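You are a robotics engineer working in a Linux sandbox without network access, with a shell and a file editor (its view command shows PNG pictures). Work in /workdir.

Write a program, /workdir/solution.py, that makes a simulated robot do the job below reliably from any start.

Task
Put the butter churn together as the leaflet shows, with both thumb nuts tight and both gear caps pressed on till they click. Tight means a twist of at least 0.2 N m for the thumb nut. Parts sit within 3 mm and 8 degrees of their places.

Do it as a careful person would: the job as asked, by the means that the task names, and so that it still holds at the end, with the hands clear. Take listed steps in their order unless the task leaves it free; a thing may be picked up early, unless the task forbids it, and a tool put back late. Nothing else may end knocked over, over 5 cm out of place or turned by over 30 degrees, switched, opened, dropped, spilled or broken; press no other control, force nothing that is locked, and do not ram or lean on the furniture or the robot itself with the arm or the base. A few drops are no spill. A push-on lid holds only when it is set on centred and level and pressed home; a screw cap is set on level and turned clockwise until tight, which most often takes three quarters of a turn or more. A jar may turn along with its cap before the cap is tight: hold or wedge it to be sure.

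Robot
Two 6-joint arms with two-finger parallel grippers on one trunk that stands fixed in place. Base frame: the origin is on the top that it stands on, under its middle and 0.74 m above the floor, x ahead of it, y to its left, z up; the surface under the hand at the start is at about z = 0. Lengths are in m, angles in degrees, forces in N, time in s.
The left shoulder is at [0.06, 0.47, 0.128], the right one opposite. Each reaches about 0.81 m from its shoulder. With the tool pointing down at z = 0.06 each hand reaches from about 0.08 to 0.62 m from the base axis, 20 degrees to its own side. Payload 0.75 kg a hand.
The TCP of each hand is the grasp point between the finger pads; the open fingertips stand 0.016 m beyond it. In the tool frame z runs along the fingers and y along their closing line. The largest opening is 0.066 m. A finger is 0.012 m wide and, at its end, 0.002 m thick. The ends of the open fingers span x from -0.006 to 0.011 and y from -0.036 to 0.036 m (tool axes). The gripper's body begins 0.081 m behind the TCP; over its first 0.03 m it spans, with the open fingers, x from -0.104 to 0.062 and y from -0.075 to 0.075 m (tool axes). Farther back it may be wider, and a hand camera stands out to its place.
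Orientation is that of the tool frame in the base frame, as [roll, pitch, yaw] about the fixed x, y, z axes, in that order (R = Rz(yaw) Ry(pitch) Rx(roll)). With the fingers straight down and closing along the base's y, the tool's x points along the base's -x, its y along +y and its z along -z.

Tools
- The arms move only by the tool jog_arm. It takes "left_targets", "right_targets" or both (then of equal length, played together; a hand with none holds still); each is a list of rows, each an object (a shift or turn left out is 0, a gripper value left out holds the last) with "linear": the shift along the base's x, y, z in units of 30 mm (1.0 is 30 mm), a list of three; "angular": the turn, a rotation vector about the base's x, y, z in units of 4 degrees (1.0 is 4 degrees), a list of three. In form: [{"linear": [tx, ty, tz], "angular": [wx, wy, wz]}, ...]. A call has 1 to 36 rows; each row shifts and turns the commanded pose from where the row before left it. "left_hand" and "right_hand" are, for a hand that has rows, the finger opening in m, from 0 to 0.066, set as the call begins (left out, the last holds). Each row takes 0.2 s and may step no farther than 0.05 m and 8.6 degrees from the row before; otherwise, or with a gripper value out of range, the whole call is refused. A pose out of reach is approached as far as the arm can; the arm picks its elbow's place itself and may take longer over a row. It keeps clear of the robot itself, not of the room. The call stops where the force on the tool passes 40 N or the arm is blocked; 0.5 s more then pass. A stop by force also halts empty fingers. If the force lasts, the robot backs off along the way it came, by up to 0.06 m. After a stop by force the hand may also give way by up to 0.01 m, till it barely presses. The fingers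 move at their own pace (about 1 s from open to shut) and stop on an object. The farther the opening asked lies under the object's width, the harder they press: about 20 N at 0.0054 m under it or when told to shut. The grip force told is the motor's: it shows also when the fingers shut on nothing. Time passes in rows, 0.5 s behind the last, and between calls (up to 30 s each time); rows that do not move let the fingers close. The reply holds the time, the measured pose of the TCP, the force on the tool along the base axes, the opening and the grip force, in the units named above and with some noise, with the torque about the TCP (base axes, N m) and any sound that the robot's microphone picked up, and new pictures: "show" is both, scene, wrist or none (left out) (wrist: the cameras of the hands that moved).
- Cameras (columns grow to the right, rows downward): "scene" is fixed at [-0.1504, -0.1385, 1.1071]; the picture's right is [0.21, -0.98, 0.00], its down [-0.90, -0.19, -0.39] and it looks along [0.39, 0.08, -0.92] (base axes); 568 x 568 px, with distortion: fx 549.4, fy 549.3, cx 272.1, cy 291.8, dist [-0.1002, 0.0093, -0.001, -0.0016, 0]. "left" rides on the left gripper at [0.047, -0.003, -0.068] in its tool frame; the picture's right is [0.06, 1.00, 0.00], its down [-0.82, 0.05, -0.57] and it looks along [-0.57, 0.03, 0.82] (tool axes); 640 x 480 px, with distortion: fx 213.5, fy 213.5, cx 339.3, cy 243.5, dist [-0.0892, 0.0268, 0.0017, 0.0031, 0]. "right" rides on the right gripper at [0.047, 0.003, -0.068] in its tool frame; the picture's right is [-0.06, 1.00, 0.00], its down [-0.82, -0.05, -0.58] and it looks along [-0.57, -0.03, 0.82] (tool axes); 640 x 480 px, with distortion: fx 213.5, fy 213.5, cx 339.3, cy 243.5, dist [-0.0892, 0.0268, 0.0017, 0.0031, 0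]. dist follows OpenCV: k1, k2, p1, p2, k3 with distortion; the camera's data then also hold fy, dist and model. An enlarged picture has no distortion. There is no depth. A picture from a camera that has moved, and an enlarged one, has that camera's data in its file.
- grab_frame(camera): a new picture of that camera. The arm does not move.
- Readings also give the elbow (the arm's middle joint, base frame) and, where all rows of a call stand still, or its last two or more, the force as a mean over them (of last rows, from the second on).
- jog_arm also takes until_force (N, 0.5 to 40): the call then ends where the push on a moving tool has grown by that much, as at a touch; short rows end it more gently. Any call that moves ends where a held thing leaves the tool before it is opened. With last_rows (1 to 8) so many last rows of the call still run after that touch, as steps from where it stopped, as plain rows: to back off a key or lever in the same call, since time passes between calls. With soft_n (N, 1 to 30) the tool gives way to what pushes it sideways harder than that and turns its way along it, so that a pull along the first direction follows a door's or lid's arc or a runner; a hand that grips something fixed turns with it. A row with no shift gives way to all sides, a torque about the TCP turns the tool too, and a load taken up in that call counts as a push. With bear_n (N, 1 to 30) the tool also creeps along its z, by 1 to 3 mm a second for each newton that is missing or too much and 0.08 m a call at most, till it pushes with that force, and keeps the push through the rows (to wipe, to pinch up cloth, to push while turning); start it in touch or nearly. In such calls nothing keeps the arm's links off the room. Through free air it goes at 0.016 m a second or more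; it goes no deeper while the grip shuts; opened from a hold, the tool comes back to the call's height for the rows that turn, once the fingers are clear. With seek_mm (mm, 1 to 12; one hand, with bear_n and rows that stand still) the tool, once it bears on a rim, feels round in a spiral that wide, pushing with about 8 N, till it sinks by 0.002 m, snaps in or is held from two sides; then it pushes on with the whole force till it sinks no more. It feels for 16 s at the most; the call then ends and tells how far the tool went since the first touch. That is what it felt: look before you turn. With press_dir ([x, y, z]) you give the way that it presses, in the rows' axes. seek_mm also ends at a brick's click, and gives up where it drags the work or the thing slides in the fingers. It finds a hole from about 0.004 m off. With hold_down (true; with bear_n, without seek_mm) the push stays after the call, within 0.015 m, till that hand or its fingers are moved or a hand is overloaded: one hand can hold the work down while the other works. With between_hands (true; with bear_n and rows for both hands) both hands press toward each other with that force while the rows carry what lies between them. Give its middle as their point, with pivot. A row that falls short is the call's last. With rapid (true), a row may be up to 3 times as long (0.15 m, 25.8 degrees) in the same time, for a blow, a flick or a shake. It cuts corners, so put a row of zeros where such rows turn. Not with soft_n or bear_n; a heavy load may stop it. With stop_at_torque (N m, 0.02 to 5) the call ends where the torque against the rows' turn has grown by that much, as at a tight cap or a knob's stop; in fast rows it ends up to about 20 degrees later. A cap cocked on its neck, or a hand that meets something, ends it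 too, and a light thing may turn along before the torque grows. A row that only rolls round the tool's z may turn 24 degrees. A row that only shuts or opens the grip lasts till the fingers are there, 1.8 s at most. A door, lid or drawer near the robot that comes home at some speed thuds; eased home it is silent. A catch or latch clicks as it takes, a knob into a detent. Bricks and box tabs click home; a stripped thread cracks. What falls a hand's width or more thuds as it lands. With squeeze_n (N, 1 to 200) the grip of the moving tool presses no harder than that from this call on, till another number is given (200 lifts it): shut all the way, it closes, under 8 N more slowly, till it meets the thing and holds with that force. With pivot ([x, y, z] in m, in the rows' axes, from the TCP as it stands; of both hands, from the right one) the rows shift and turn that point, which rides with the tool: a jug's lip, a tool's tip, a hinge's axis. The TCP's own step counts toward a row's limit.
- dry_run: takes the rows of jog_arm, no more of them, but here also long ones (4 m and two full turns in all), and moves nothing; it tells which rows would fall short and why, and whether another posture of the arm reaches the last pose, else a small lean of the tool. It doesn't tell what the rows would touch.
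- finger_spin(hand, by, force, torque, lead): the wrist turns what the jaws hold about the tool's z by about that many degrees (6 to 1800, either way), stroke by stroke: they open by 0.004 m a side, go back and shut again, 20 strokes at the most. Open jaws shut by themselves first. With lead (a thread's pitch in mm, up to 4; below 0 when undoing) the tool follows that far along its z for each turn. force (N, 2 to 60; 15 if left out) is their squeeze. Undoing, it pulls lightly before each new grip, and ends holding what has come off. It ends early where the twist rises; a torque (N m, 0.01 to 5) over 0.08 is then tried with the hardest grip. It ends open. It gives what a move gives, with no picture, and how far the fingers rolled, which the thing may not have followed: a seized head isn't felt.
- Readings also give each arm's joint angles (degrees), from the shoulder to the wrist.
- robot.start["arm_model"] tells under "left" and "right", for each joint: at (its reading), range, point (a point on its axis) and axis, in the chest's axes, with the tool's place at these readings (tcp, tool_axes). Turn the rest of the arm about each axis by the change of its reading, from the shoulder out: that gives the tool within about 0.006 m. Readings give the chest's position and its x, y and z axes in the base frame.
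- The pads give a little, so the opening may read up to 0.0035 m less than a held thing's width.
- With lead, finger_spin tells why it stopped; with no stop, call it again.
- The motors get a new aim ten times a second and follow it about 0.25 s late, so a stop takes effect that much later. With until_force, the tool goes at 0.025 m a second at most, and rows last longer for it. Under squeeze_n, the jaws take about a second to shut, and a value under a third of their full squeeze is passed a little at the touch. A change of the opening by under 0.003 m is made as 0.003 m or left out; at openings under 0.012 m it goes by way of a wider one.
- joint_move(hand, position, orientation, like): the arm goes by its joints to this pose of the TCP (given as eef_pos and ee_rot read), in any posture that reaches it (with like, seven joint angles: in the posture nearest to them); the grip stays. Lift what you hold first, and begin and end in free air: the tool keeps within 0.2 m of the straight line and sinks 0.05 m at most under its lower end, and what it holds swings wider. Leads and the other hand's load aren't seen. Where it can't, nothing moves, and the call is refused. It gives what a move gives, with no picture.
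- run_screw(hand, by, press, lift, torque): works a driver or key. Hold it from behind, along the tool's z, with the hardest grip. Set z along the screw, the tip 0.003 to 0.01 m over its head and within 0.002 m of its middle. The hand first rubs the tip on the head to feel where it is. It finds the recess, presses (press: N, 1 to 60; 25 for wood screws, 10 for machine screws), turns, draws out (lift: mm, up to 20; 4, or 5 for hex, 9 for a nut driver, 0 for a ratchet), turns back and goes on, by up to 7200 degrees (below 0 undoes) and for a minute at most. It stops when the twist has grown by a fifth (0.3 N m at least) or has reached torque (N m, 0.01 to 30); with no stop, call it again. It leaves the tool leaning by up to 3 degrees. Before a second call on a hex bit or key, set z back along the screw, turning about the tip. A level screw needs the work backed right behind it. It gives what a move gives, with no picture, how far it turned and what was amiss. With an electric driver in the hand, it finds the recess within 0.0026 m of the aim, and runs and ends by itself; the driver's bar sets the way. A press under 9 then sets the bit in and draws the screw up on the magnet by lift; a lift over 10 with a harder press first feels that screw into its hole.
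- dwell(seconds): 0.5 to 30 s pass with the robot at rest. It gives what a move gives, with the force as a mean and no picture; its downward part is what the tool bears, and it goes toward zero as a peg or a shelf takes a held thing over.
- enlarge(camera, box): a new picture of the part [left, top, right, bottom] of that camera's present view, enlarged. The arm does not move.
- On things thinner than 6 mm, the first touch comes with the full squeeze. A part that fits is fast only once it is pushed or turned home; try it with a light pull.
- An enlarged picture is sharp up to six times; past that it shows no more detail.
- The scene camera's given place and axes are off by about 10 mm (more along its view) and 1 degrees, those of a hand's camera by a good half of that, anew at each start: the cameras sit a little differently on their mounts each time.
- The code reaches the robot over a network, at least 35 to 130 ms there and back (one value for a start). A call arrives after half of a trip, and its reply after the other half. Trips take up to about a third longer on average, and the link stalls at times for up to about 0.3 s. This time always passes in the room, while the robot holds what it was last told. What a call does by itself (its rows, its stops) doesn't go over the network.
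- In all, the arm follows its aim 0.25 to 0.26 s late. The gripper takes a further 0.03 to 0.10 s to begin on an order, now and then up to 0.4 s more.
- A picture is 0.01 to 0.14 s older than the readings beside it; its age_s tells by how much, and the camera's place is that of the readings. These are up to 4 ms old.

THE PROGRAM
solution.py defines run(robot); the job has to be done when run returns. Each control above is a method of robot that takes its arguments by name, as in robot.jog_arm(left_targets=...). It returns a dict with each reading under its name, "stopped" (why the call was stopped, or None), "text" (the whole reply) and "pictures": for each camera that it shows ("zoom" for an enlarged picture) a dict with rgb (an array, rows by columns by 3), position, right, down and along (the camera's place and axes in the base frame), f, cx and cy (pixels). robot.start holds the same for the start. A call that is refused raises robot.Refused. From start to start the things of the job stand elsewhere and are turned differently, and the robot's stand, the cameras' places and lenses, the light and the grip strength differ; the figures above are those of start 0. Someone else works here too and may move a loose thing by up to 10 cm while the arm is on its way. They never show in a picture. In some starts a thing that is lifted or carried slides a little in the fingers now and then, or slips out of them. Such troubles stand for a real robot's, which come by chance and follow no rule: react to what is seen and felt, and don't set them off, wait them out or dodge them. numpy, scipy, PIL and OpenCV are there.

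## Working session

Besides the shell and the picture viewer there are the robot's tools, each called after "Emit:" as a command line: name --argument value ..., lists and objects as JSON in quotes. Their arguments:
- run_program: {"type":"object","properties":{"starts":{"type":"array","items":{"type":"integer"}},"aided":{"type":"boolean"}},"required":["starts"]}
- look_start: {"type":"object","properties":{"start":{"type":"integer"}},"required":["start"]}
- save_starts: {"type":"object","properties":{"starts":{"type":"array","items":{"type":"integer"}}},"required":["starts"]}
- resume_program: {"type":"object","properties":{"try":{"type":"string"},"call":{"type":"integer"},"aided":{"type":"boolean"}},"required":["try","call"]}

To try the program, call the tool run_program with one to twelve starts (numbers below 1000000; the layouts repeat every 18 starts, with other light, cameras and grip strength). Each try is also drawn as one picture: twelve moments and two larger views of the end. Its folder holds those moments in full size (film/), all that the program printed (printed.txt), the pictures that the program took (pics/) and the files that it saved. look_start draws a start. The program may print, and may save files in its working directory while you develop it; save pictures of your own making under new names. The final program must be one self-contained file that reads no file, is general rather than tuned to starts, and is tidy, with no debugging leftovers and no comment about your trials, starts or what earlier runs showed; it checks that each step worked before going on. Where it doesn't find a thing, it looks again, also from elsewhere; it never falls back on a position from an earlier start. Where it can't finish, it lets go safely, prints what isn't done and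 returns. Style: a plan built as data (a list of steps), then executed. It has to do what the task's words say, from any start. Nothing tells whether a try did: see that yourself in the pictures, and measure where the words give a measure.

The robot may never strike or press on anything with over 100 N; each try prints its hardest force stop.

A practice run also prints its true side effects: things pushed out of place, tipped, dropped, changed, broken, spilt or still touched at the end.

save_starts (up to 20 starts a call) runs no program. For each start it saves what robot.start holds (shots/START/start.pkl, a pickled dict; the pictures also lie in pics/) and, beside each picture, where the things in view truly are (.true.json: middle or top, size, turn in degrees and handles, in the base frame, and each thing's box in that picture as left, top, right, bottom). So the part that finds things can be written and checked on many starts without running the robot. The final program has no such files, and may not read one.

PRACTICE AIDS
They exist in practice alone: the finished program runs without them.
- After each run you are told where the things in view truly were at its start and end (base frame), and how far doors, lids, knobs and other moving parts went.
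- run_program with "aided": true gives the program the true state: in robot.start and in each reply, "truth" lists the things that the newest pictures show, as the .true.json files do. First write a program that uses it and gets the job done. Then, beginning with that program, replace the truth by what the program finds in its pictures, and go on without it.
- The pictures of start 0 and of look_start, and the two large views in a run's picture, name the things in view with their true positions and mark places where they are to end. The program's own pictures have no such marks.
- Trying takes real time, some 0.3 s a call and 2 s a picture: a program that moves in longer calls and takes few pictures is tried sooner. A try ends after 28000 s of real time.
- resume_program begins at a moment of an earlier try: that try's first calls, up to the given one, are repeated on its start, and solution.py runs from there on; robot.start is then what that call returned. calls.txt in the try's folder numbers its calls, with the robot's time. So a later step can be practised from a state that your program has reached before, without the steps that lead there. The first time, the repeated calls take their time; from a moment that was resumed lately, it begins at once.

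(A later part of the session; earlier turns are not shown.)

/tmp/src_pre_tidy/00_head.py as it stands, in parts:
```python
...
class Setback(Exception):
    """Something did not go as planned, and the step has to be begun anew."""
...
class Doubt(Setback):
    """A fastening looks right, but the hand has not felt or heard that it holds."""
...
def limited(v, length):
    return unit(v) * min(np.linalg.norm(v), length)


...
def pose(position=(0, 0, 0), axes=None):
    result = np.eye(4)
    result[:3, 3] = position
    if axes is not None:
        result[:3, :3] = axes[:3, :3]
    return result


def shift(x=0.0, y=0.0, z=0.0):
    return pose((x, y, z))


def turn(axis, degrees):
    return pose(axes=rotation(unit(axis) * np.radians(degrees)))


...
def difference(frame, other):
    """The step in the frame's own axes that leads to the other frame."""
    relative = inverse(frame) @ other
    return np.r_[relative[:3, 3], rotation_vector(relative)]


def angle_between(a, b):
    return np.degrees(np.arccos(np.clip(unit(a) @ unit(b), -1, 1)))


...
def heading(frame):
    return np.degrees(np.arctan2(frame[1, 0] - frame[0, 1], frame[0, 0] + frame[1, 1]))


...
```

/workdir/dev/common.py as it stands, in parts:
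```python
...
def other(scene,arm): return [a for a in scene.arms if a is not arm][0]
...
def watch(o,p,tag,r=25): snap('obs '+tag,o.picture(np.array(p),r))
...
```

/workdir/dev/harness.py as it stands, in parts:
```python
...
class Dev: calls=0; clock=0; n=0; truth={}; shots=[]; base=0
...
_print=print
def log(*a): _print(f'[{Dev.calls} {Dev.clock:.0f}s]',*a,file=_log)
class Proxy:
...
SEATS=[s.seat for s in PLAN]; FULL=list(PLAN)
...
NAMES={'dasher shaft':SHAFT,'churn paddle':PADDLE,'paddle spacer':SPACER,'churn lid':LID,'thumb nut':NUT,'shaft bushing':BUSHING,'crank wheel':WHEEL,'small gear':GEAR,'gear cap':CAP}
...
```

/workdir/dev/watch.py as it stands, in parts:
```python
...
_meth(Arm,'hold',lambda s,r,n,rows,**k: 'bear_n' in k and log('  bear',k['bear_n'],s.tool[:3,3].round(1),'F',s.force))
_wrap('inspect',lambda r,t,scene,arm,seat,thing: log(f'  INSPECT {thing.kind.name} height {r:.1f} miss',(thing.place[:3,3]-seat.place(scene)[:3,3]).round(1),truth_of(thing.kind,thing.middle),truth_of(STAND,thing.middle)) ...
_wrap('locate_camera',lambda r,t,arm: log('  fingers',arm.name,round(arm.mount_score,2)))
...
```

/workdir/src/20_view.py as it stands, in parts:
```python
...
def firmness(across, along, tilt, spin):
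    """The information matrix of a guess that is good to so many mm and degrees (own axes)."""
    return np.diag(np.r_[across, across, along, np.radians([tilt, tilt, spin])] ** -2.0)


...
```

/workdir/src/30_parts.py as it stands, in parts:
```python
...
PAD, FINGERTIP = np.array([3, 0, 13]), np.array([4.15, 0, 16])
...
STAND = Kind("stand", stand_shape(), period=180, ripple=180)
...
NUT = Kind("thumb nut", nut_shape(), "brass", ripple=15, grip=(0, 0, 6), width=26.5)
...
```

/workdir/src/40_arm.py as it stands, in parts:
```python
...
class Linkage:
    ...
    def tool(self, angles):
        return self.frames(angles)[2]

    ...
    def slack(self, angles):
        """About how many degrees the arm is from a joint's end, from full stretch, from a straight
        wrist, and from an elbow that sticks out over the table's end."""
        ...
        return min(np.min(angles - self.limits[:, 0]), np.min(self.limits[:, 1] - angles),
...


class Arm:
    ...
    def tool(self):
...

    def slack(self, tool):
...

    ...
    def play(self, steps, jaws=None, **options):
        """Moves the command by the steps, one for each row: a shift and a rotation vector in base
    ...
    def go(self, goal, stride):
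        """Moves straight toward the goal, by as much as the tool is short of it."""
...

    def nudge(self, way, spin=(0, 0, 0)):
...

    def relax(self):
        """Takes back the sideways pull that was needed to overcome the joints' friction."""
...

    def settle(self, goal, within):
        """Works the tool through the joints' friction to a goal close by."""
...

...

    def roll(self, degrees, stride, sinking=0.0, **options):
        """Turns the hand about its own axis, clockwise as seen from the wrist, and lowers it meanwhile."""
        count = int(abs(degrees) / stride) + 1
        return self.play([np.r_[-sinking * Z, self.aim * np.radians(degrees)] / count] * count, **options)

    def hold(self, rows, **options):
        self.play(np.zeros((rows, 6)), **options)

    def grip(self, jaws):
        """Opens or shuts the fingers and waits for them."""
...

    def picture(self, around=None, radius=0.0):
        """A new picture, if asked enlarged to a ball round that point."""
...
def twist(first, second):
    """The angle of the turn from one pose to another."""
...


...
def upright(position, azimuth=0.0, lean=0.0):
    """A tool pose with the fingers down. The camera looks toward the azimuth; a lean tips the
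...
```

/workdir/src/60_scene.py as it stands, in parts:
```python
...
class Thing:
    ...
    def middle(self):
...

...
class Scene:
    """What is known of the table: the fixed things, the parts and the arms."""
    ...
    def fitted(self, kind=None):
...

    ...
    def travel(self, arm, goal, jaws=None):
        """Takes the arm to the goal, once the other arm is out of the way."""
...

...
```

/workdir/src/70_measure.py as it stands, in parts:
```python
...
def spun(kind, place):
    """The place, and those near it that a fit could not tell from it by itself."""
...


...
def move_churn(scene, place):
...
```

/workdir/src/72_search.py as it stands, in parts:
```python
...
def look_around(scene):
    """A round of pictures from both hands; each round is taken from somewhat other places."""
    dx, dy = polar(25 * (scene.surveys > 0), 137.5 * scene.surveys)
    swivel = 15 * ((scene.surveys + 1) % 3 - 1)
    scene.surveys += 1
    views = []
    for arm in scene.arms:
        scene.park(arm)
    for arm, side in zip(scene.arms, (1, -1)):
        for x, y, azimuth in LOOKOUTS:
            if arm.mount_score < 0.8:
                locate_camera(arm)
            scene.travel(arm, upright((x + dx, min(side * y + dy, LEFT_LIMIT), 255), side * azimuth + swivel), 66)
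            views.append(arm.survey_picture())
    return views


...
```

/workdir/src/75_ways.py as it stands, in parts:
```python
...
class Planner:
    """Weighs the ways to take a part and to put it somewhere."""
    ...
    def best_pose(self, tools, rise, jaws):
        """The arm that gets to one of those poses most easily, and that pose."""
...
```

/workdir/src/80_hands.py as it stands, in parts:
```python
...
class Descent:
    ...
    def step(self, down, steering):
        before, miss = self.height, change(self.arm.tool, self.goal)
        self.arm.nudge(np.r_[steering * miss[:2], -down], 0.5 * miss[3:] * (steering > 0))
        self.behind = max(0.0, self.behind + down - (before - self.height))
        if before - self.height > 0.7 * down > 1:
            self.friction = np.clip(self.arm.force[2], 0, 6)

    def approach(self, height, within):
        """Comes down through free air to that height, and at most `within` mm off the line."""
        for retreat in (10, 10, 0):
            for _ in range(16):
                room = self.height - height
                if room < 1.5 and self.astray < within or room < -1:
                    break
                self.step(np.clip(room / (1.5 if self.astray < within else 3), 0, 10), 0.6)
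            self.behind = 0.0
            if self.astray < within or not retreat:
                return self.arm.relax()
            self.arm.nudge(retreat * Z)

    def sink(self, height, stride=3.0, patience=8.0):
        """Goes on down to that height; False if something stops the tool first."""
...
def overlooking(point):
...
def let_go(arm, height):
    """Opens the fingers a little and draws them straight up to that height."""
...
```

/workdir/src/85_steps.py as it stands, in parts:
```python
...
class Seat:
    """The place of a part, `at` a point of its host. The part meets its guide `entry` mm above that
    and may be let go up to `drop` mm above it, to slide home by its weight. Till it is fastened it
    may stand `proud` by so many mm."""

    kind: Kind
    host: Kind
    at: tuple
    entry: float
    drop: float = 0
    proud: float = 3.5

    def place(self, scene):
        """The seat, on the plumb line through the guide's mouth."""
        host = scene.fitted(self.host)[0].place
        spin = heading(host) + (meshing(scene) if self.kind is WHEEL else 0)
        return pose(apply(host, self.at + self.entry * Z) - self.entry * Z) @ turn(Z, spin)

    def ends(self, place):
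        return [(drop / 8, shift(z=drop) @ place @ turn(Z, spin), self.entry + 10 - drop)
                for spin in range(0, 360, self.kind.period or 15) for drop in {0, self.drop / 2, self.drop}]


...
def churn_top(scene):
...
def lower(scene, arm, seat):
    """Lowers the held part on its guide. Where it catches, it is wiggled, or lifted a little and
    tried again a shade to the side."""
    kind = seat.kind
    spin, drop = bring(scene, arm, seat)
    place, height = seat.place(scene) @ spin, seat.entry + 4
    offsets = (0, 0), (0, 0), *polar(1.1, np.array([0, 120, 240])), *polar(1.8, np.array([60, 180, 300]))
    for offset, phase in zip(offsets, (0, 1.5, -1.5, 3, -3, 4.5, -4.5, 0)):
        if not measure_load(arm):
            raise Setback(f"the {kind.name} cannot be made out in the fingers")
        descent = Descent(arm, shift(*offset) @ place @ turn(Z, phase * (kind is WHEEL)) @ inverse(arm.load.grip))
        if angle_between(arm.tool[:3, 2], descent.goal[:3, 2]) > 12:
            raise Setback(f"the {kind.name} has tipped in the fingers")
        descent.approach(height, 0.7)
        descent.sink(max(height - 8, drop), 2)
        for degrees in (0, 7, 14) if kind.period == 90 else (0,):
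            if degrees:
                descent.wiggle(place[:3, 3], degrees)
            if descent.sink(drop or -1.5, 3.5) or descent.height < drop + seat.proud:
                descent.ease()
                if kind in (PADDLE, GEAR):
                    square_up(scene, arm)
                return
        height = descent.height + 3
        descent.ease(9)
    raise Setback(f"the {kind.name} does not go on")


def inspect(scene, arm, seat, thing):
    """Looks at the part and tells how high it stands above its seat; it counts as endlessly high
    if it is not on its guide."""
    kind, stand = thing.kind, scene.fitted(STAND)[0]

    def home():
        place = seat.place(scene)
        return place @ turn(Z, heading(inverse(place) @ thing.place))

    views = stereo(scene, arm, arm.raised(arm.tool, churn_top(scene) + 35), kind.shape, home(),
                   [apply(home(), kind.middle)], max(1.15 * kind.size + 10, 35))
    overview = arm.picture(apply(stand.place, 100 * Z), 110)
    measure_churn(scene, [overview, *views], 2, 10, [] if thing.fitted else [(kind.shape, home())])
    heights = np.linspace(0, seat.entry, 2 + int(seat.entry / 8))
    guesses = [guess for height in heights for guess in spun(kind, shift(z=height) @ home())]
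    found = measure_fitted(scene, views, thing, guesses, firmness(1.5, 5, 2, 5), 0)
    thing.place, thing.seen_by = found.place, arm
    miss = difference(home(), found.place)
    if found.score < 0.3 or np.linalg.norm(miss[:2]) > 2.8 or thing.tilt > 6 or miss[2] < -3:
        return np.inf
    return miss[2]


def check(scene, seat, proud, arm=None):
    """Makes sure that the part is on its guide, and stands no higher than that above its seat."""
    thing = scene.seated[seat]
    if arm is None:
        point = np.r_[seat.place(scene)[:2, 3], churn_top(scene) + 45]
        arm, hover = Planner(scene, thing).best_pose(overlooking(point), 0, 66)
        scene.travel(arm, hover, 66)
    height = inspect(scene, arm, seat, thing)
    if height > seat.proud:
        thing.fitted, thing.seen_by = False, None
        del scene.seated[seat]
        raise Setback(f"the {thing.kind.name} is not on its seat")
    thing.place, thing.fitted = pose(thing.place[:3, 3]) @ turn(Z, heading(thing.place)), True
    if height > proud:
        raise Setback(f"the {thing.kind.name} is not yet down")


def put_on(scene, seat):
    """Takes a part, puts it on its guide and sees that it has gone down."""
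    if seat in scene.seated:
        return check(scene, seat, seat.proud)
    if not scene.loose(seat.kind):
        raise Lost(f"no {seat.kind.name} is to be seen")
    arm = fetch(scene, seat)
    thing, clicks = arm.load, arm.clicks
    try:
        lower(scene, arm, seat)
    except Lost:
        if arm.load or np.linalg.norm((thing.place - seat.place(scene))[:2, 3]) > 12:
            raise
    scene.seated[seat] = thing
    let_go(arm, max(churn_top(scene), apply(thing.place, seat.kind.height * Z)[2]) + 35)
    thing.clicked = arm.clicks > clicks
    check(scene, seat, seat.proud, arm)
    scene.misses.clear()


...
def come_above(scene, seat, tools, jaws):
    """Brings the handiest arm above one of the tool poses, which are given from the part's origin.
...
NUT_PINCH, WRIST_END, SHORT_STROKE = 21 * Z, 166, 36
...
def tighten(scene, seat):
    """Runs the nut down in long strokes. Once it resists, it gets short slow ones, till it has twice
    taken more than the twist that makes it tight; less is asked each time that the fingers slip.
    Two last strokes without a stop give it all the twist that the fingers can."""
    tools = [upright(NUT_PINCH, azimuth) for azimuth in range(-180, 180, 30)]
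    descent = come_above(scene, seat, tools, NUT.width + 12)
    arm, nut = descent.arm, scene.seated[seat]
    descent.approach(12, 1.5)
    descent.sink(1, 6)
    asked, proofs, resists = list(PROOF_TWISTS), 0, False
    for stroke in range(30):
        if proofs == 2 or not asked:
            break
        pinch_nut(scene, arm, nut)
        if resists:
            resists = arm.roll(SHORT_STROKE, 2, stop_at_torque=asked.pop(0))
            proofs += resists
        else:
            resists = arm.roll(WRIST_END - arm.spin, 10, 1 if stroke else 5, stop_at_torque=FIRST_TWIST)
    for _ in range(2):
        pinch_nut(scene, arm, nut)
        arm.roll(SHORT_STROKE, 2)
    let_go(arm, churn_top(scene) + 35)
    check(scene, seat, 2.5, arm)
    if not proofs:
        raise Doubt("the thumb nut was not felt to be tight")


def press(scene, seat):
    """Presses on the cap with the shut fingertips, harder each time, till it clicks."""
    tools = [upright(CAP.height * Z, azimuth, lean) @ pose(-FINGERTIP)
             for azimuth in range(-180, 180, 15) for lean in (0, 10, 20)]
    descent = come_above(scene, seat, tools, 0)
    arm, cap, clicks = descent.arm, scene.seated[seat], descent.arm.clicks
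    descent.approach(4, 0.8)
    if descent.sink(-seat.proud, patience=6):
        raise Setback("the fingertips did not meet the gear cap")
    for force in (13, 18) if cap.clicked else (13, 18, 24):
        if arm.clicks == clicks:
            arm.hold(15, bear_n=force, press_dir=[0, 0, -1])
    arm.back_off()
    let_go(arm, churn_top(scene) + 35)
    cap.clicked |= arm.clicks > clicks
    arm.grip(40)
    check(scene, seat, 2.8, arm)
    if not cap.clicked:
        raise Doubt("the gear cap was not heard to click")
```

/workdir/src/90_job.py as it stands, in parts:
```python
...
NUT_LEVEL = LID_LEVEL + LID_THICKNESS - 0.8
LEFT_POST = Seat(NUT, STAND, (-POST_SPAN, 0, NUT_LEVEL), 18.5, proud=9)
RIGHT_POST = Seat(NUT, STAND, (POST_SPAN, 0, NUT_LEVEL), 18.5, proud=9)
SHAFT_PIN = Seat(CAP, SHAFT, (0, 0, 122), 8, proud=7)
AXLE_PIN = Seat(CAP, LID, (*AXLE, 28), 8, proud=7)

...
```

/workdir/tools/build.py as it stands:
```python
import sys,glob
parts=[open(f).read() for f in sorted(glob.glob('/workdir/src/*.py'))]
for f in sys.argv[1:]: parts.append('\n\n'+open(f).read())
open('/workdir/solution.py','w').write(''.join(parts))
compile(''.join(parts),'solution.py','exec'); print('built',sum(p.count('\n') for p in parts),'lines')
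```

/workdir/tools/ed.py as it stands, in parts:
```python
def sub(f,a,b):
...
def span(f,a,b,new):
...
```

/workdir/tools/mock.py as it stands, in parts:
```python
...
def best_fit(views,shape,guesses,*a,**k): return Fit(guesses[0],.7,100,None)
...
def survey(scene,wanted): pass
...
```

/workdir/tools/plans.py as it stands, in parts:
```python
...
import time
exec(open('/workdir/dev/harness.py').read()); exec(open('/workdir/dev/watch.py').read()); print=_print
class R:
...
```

```bash
cd /workdir && python3 - <<'E'
exec(open('/workdir/tools/ed.py').read())
H='src/80_hands.py'; S='src/85_steps.py'; J='src/90_job.py'; A='src/40_arm.py'
sub(H,'''        if before - self.height > 0.7 * down > 1:
            self.friction = np.clip(self.arm.force[2], 0, 6)
''','''        if before - self.height > 0.7 * down > 1:
            self.friction = np.clip(self.arm.force[2], 0, 6)
        if np.linalg.norm(self.arm.force) > 25:
            self.arm.nudge(0.6 * self.arm.force)
            raise Setback(f"the {self.arm.name} hand has met something")
''')
sub(H,'''            if self.astray < within or not retreat:
                return self.arm.relax()
            self.arm.nudge(retreat * Z)
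''','''            if self.astray < within + 4 * (not retreat):
                return self.arm.relax()
            self.arm.nudge(retreat * Z)
        raise Setback(f"the {self.arm.name} hand does not get above its goal")
''')
sub(S,'    proud: float = 3.5\n','    proud: float = 5\n')
sub(J,'18.5, proud=9)\nRIGHT','18.5, proud=11)\nRIGHT'); sub(J,'18.5, proud=9)\nSHAFT','18.5, proud=11)\nSHAFT')
sub(J,'122), 8, proud=7)','122), 8)'); sub(J,'28), 8, proud=7)','28), 8)')
sub(S,'''        if angle_between(arm.tool[:3, 2], descent.goal[:3, 2]) > 12:
''','''        slack = min(arm.slack(shift(z=level) @ descent.goal) for level in (height, drop))
        if slack < 0 or angle_between(arm.tool[:3, 2], descent.goal[:3, 2]) > 12:
''')
span(S,'def check(scene','def put_on','''def check(scene, seat, arm=None):
    """Makes sure that the part is on its guide, if need be by a second look from another side.
    Tells how high it stands above its seat."""
    thing = scene.seated[seat]
    for _ in range(2):
        if arm is None:
            point = np.r_[seat.place(scene)[:2, 3], churn_top(scene) + 45]
            tools = [tool for tool in overlooking(point) if all(twist(tool, other.tool) > 35 for other in scene.arms)]
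            arm, hover = Planner(scene, thing).best_pose(tools, 0, 66)
            scene.travel(arm, hover, 66)
        height, place = inspect(scene, arm, seat, thing)
        if height < seat.proud:
            thing.place, thing.fitted, thing.seen_by = pose(place[:3, 3]) @ turn(Z, heading(place)), True, arm
            return height
        arm = None
    thing.place, thing.fitted, thing.seen_by = place, False, None
    del scene.seated[seat]
    raise Setback(f"the {thing.kind.name} is not on its seat")


''')
sub(S,'''    """Looks at the part and tells how high it stands above its seat; it counts as endlessly high
    if it is not on its guide."""''','''    """Looks at the part. Gives its height above its seat, which is endless if it is not on its
    guide, and its place."""''')
sub(S,'''    thing.place, thing.seen_by = found.place, arm
    miss = difference(home(), found.place)
    if found.score < 0.3 or np.linalg.norm(miss[:2]) > 2.8 or thing.tilt > 6 or miss[2] < -3:
        return np.inf
    return miss[2]
''','''    miss, tilt = difference(home(), found.place), angle_between(found.place[:3, 2], Z)
    guided = found.score > 0.3 and np.linalg.norm(miss[:2]) < 2.8 and tilt < 6 and miss[2] > -4
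    return miss[2] if guided else np.inf, found.place
''')
sub(S,'return check(scene, seat, seat.proud)','return check(scene, seat)')
sub(S,'''    check(scene, seat, seat.proud, arm)
    scene.misses''','''    check(scene, seat, arm)
    scene.misses''')
sub(S,'        check(scene, seat, seat.proud, arm)\n','        check(scene, seat, arm)\n')
sub(S,'    check(scene, seat, 2.8, arm)\n','    check(scene, seat, arm)\n')
sub(S,'''    check(scene, seat, 2.5, arm)
''','''    if check(scene, seat, arm) > 3.8:
        raise Setback("the thumb nut is not yet down")
''')
sub('src/72_search.py','arm.mount_score < 0.8:','arm.mount_score < 0.85:')
E
cat tools/ed.py; grep -n "check(" src/*.py; sed -n '/^def come_above/,/^NUT_PINCH/p' src/85_steps.py
```

```text
def sub(f,a,b):
    s=open(f).read(); assert s.count(a)>=1,(f,a); open(f,'w').write(s.replace(a,b,1))
def span(f,a,b,new):
    s=open(f).read(); i=s.index(a); j=s.index(b,i) if b else len(s); open(f,'w').write(s[:i]+new+s[j:])
src/85_steps.py:141:def check(scene, seat, arm=None):
src/85_steps.py:164:        return check(scene, seat)
src/85_steps.py:177:    check(scene, seat, arm)
src/85_steps.py:191:        check(scene, seat, arm)
src/85_steps.py:241:    if check(scene, seat, arm) > 3.8:
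src/85_steps.py:263:    check(scene, seat, arm)
def come_above(scene, seat, tools, jaws):
    """Brings the handiest arm above one of the tool poses, which are given from the part's origin.
    Gives the descent to that pose."""
    thing = scene.seated[seat]
    arm, tool = Planner(scene, thing).best_pose([pose(thing.place[:3, 3]) @ tool for tool in tools], 30, jaws)
    tool = pose(-thing.place[:3, 3]) @ tool
    if thing.seen_by is not arm:
        scene.travel(arm, pose(thing.place[:3, 3] + 30 * Z) @ tool, 50)
        check(scene, seat, arm)
    scene.travel(arm, pose(thing.place[:3, 3] + 25 * Z) @ tool, jaws)
    thing.seen_by = None
    return Descent(arm, pose(thing.place[:3, 3]) @ tool)


NUT_PINCH, WRIST_END, SHORT_STROKE = 21 * Z, 166, 36
```

```bash
cd /workdir && python3 - <<'E'
exec(open('/workdir/tools/ed.py').read())
S='src/85_steps.py'; A='src/40_arm.py'
span(A,'    def roll(','    def hold(','''    def roll(self, degrees, stride, way=(0, 0, 0), **options):
        """Turns the hand about its own axis, clockwise as seen from the wrist, and shifts it meanwhile."""
        count = int(abs(degrees) / stride) + 1
        return self.play([np.r_[way, self.aim * np.radians(degrees)] / count] * count, **options)

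''')
span(S,'NUT_PINCH, WRIST_END','def press(','''NUT_PINCH, WRIST_END, PROOF_STROKE, LAST_STROKE = 20 * Z, 166, 36, 20
FIRST_TWIST, PROOF_TWISTS = 0.15, (0.28, 0.28, 0.27, 0.26, 0.25, 0.24, 0.23, 0.22, 0.21, 0.21)


def pinch_nut(scene, arm, nut, firmly):
    """Winds the open hand back well above the lid, centres it on the nut by sight and shuts it. The
    nut is on the wrist's axis or, to be held firmly, in the middle of the pads."""
    arm.grip(NUT.width + 12)
    arm.go(pose(nut.place[:3, 3] + NUT_PINCH + 5 * Z, arm.tool), 10)
    arm.roll(-WRIST_END - arm.spin, 22)
    view = arm.picture(nut.middle, 30)
    found = best_fit([view], NUT.shape, spun(NUT, nut.place), firmness(3, 1.5, 0.5, 8), 10)
    if found.score < 0.4:
        raise Setback("the thumb nut is not to be seen between the fingers")
    move_churn(scene, shift(*(found.place - nut.place)[:2, 3]) @ scene.fitted(STAND)[0].place)
    nut.place = pose(found.place[:3, 3]) @ turn(Z, heading(found.place))
    tool = upright(nut.place[:3, 3] + NUT_PINCH, heading(arm.tool @ turn(Y, 180)))
    arm.settle(tool @ shift(x=-PAD[0] if firmly else -0.5), 1.2)
    arm.grip(0)
    if abs(arm.opening - NUT.width) > 5:
        raise Setback("the fingers did not shut on the thumb nut")


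def tighten(scene, seat):
    """Runs the nut down in long strokes, which also draw the stand back to where it stood. Once the
    nut resists, it gets short slow strokes, till it has twice taken more than the twist that makes
    it tight; less is asked each time that the fingers slip. Two last strokes without a stop give
    it all the twist that the fingers can."""
    tools = [upright(NUT_PINCH, azimuth) for azimuth in range(-180, 180, 30)]
    descent = come_above(scene, seat, tools, NUT.width + 12)
    arm, nut, home = descent.arm, scene.seated[seat], descent.goal
    descent.approach(12, 1.5)
    descent.sink(1, 6)
    asked, proofs, resists = list(PROOF_TWISTS), 0, False
    for stroke in range(30):
        if proofs == 2 or not asked:
            break
        pinch_nut(scene, arm, nut, resists)
        if resists:
            resists = arm.roll(PROOF_STROKE, 2, stop_at_torque=asked.pop(0))
            proofs += resists
        else:
            way = np.r_[limited((home - nut.place)[:2, 3], 4), -1 if stroke else -5]
            resists = arm.roll(WRIST_END - arm.spin, 10, way, stop_at_torque=FIRST_TWIST)
    for _ in range(2):
        pinch_nut(scene, arm, nut, True)
        arm.roll(LAST_STROKE, 2)
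    let_go(arm, churn_top(scene) + 35)
    if check(scene, seat, arm) > 3.8:
        raise Setback("the thumb nut is not yet down")
    if not proofs:
        raise Doubt("the thumb nut was not felt to be tight")


''')
sub('dev/watch.py',"log(f'  INSPECT {thing.kind.name} height {r:.1f} miss',(thing.place[:3,3]-seat.place(scene)[:3,3]).round(1)","log(f'  INSPECT {thing.kind.name} height {r[0]:.1f} miss',(r[1][:3,3]-seat.place(scene)[:3,3]).round(1)")
E
grep -n '.\{121,\}' src/*.py; cat dev/e10.py; cat dev/full.py; cat tools/mock.py | head -40
```

```text
def run(robot):
    global WRIST_END
    robot=Proxy(robot)
    scene=restore(robot,'/workdir/runs/026_start%d/state_6.pkl'%START); Dev.calls=0
    for a in scene.arms: a.note(robot.start)
    seat=LEFT_POST
    descent = come_above(scene, seat, [upright(NUT_PINCH, azimuth) for azimuth in range(-180, 180, 30)], NUT.width + 12)
    arm, nut = descent.arm, scene.seated[seat]
    descent.approach(12, 1.5); descent.sink(1, 6)
    def tr():
        c=[t for t in Dev.truth if t['name']=='thumb nut']; t=min(c,key=lambda t:np.linalg.norm(1e3*np.array(t['centre'])-arm.tool[:3,3]))
        s=[t for t in Dev.truth if t['name'] in('churn stand','churn lid')]
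        return 'rel %.0f'%wrapped(t['yaw']-s[0]['yaw']),s[0]['yaw'],s[0]['centre'][:2]
    def show(t): log('  X',t,'spin %.1f'%arm.spin,*tr(),'Tz',Dev.last[arm.name+'_wrist_torque'][2],'F',arm.force,'open %.1f'%arm.opening)
    def slow(deg,n):
        for i in range(n):
            arm.play([np.r_[0,0,0,arm.aim*np.radians(deg)],np.zeros(6),np.zeros(6)]); show(deg)
    show('as left')
    WRIST_END=90; pinch_nut(scene,arm,nut); WRIST_END=166
    arm.roll(-70,4); show('undone')
    pinch_nut(scene,arm,nut); show('pinched'); slow(3,18)
    pinch_nut(scene,arm,nut); show('pinched'); slow(3,14)
    pinch_nut(scene,arm,nut); show('pinched'); arm.roll(40,2); show('long')
    pinch_nut(scene,arm,nut); show('pinched'); arm.roll(40,10); show('fast')
    pinch_nut(scene,arm,nut); show('pinched'); arm.roll(40,20); show('faster')
    pinch_nut(scene,arm,nut); show('pinched')
    for tq in (0.2,0.3,0.5):
        r=arm.note(robot.finger_spin(hand=arm.name,by=60,torque=tq,lead=1)); show('spin %s'%tq)
    let_go(arm,churn_top(scene)+35)
_run=run
def run(robot):
    import traceback
    try: _run(Proxy(robot))
    except Exception as e: log(traceback.format_exc()); _print('CRASH',repr(e))
    _print('end',Dev.clock,'s',Dev.calls,'calls')
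# runs the whole program on a kinematic robot with perfect sight, to catch exceptions
exec(open('/workdir/tools/plans.py').read().split("if __name__")[0])
Ro=Rotation
class Fake:
    class Refused(Exception): pass
    def __init__(s,start):
        s.start=start; s.st=dict(start); s.mount={n:np.linalg.inv(s.T(n))@s.C(start['pictures'][n]) for n in ('left','right')}; s.spun=0
    def T(s,n): T=np.eye(4); T[:3,3]=s.st[n+'_eef_pos']; T[:3,:3]=Ro.from_euler('xyz',s.st[n+'_ee_rot'],degrees=True).as_matrix(); return T
    def C(s,p): T=np.eye(4); T[:3,3]=p['position']; T[:3,:3]=np.c_[p['right'],p['down'],p['along']]; return T
    def rep(s,**k): return {**s.st,'text':'','stopped':None,'pictures':{},**k}
    def jog_arm(s,**k):
        for n,arm in zip(('left','right'),SC.arms):
            T=s.T(n)
            for r in k.get(n+'_targets',[]):
                assert np.linalg.norm(r['linear'])*30<=50,r
                assert np.linalg.norm(r['angular'])*4<=8.6 or abs(unit(r['angular'])@T[:3,2])>.999 and np.linalg.norm(r['angular'])<=6,r
                T[:3,3]+=np.array(r['linear'])*.03; T[:3,:3]=Ro.from_rotvec(np.radians(r['angular'])*4).as_matrix()@T[:3,:3]; s.st['clock']+=.2
            s.st[n+'_eef_pos']=list(T[:3,3]); s.st[n+'_ee_rot']=list(Ro.from_matrix(T[:3,:3]).as_euler('xyz',degrees=True))
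            if n+'_hand' in k: s.st[n+'_opening']=k[n+'_hand'] or (arm.load.kind.width/1e3 if arm.load else .026)
            s.spun+='stop_at_torque' in k; s.st[n+'_wrist_torque']=[0,0,.4*(s.spun>6)]
        s.st['clock']+=.6
        return s.rep(stopped='the torque grew' if 'stop_at_torque' in k and s.spun%7>3 else None)
    def grab_frame(s,camera,**k):
        C=s.T(camera)@s.mount[camera]; p={**s.start['pictures'][camera],'position':C[:3,3],'right':C[:3,0],'down':C[:3,1],'along':C[:3,2]}
        return s.rep(pictures={camera:p,'zoom':p})
    enlarge=grab_frame
    def dry_run(s,**k): return s.rep(text='every row is in reach')
def best_fit(views,shape,guesses,*a,**k): return Fit(guesses[0],.7,100,None)
def find_pose(views,kind,guesses,*a): return Fit(guesses[0],.7,100,None)
def find_stand(*a): pass
def survey(scene,wanted): pass
for s in map(int,sys.argv[1:]):
    SC=layout(s); r=Proxy(Fake(SC.robot.start)); SC.robot=r
    for a in SC.arms: a.robot=r
    _S=Scene; Scene=lambda robot:SC; run(r); Scene=_S
```

```bash
cd /workdir && cat > dev/survey.py <<'E'

def run(robot):
    import traceback
    allt={}
    class P(Proxy):
        def seen(s,r):
            Proxy.seen(s,r)
            for t in r.get('truth') or []: allt[(t['name'],round(t['centre'][0]*30),round(t['centre'][1]*30))]=t
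    try:
        robot=P(robot); scene=Scene(robot); sc=[]
        _c=calibrate
        def cal(a,v): r=_c(a,v); sc.append(r[1]); return r
        globals()['calibrate']=cal
        survey(scene,[seat.kind for seat in set(SEATS)])
        out=[]
        for t in allt.values():
            k=NAMES.get(t['name'])
            if k:
                d=min([np.linalg.norm(th.middle[:2]-1e3*np.array(t['centre'][:2])) for th in scene.things if th.kind is k],default=999)
                out.append((d,k.name))
        out.sort(reverse=True)
        _print('fingers',[round(a.mount_score,2) for a in scene.arms],'calib %.2f'%sc[0],'n',len(scene.things),len(out),'worst',' '.join('%s %.0f'%(n,d) for d,n in out[:3]),'%.0fs'%Dev.clock)
    except Exception as e: log(traceback.format_exc()); _print('CRASH',repr(e))
E
python3 tools/build.py dev/harness.py dev/watch.py dev/survey.py && python3 tools/mock.py 3 2>&1 | grep "##" | head -24
```

```text
built 2579 lines
```

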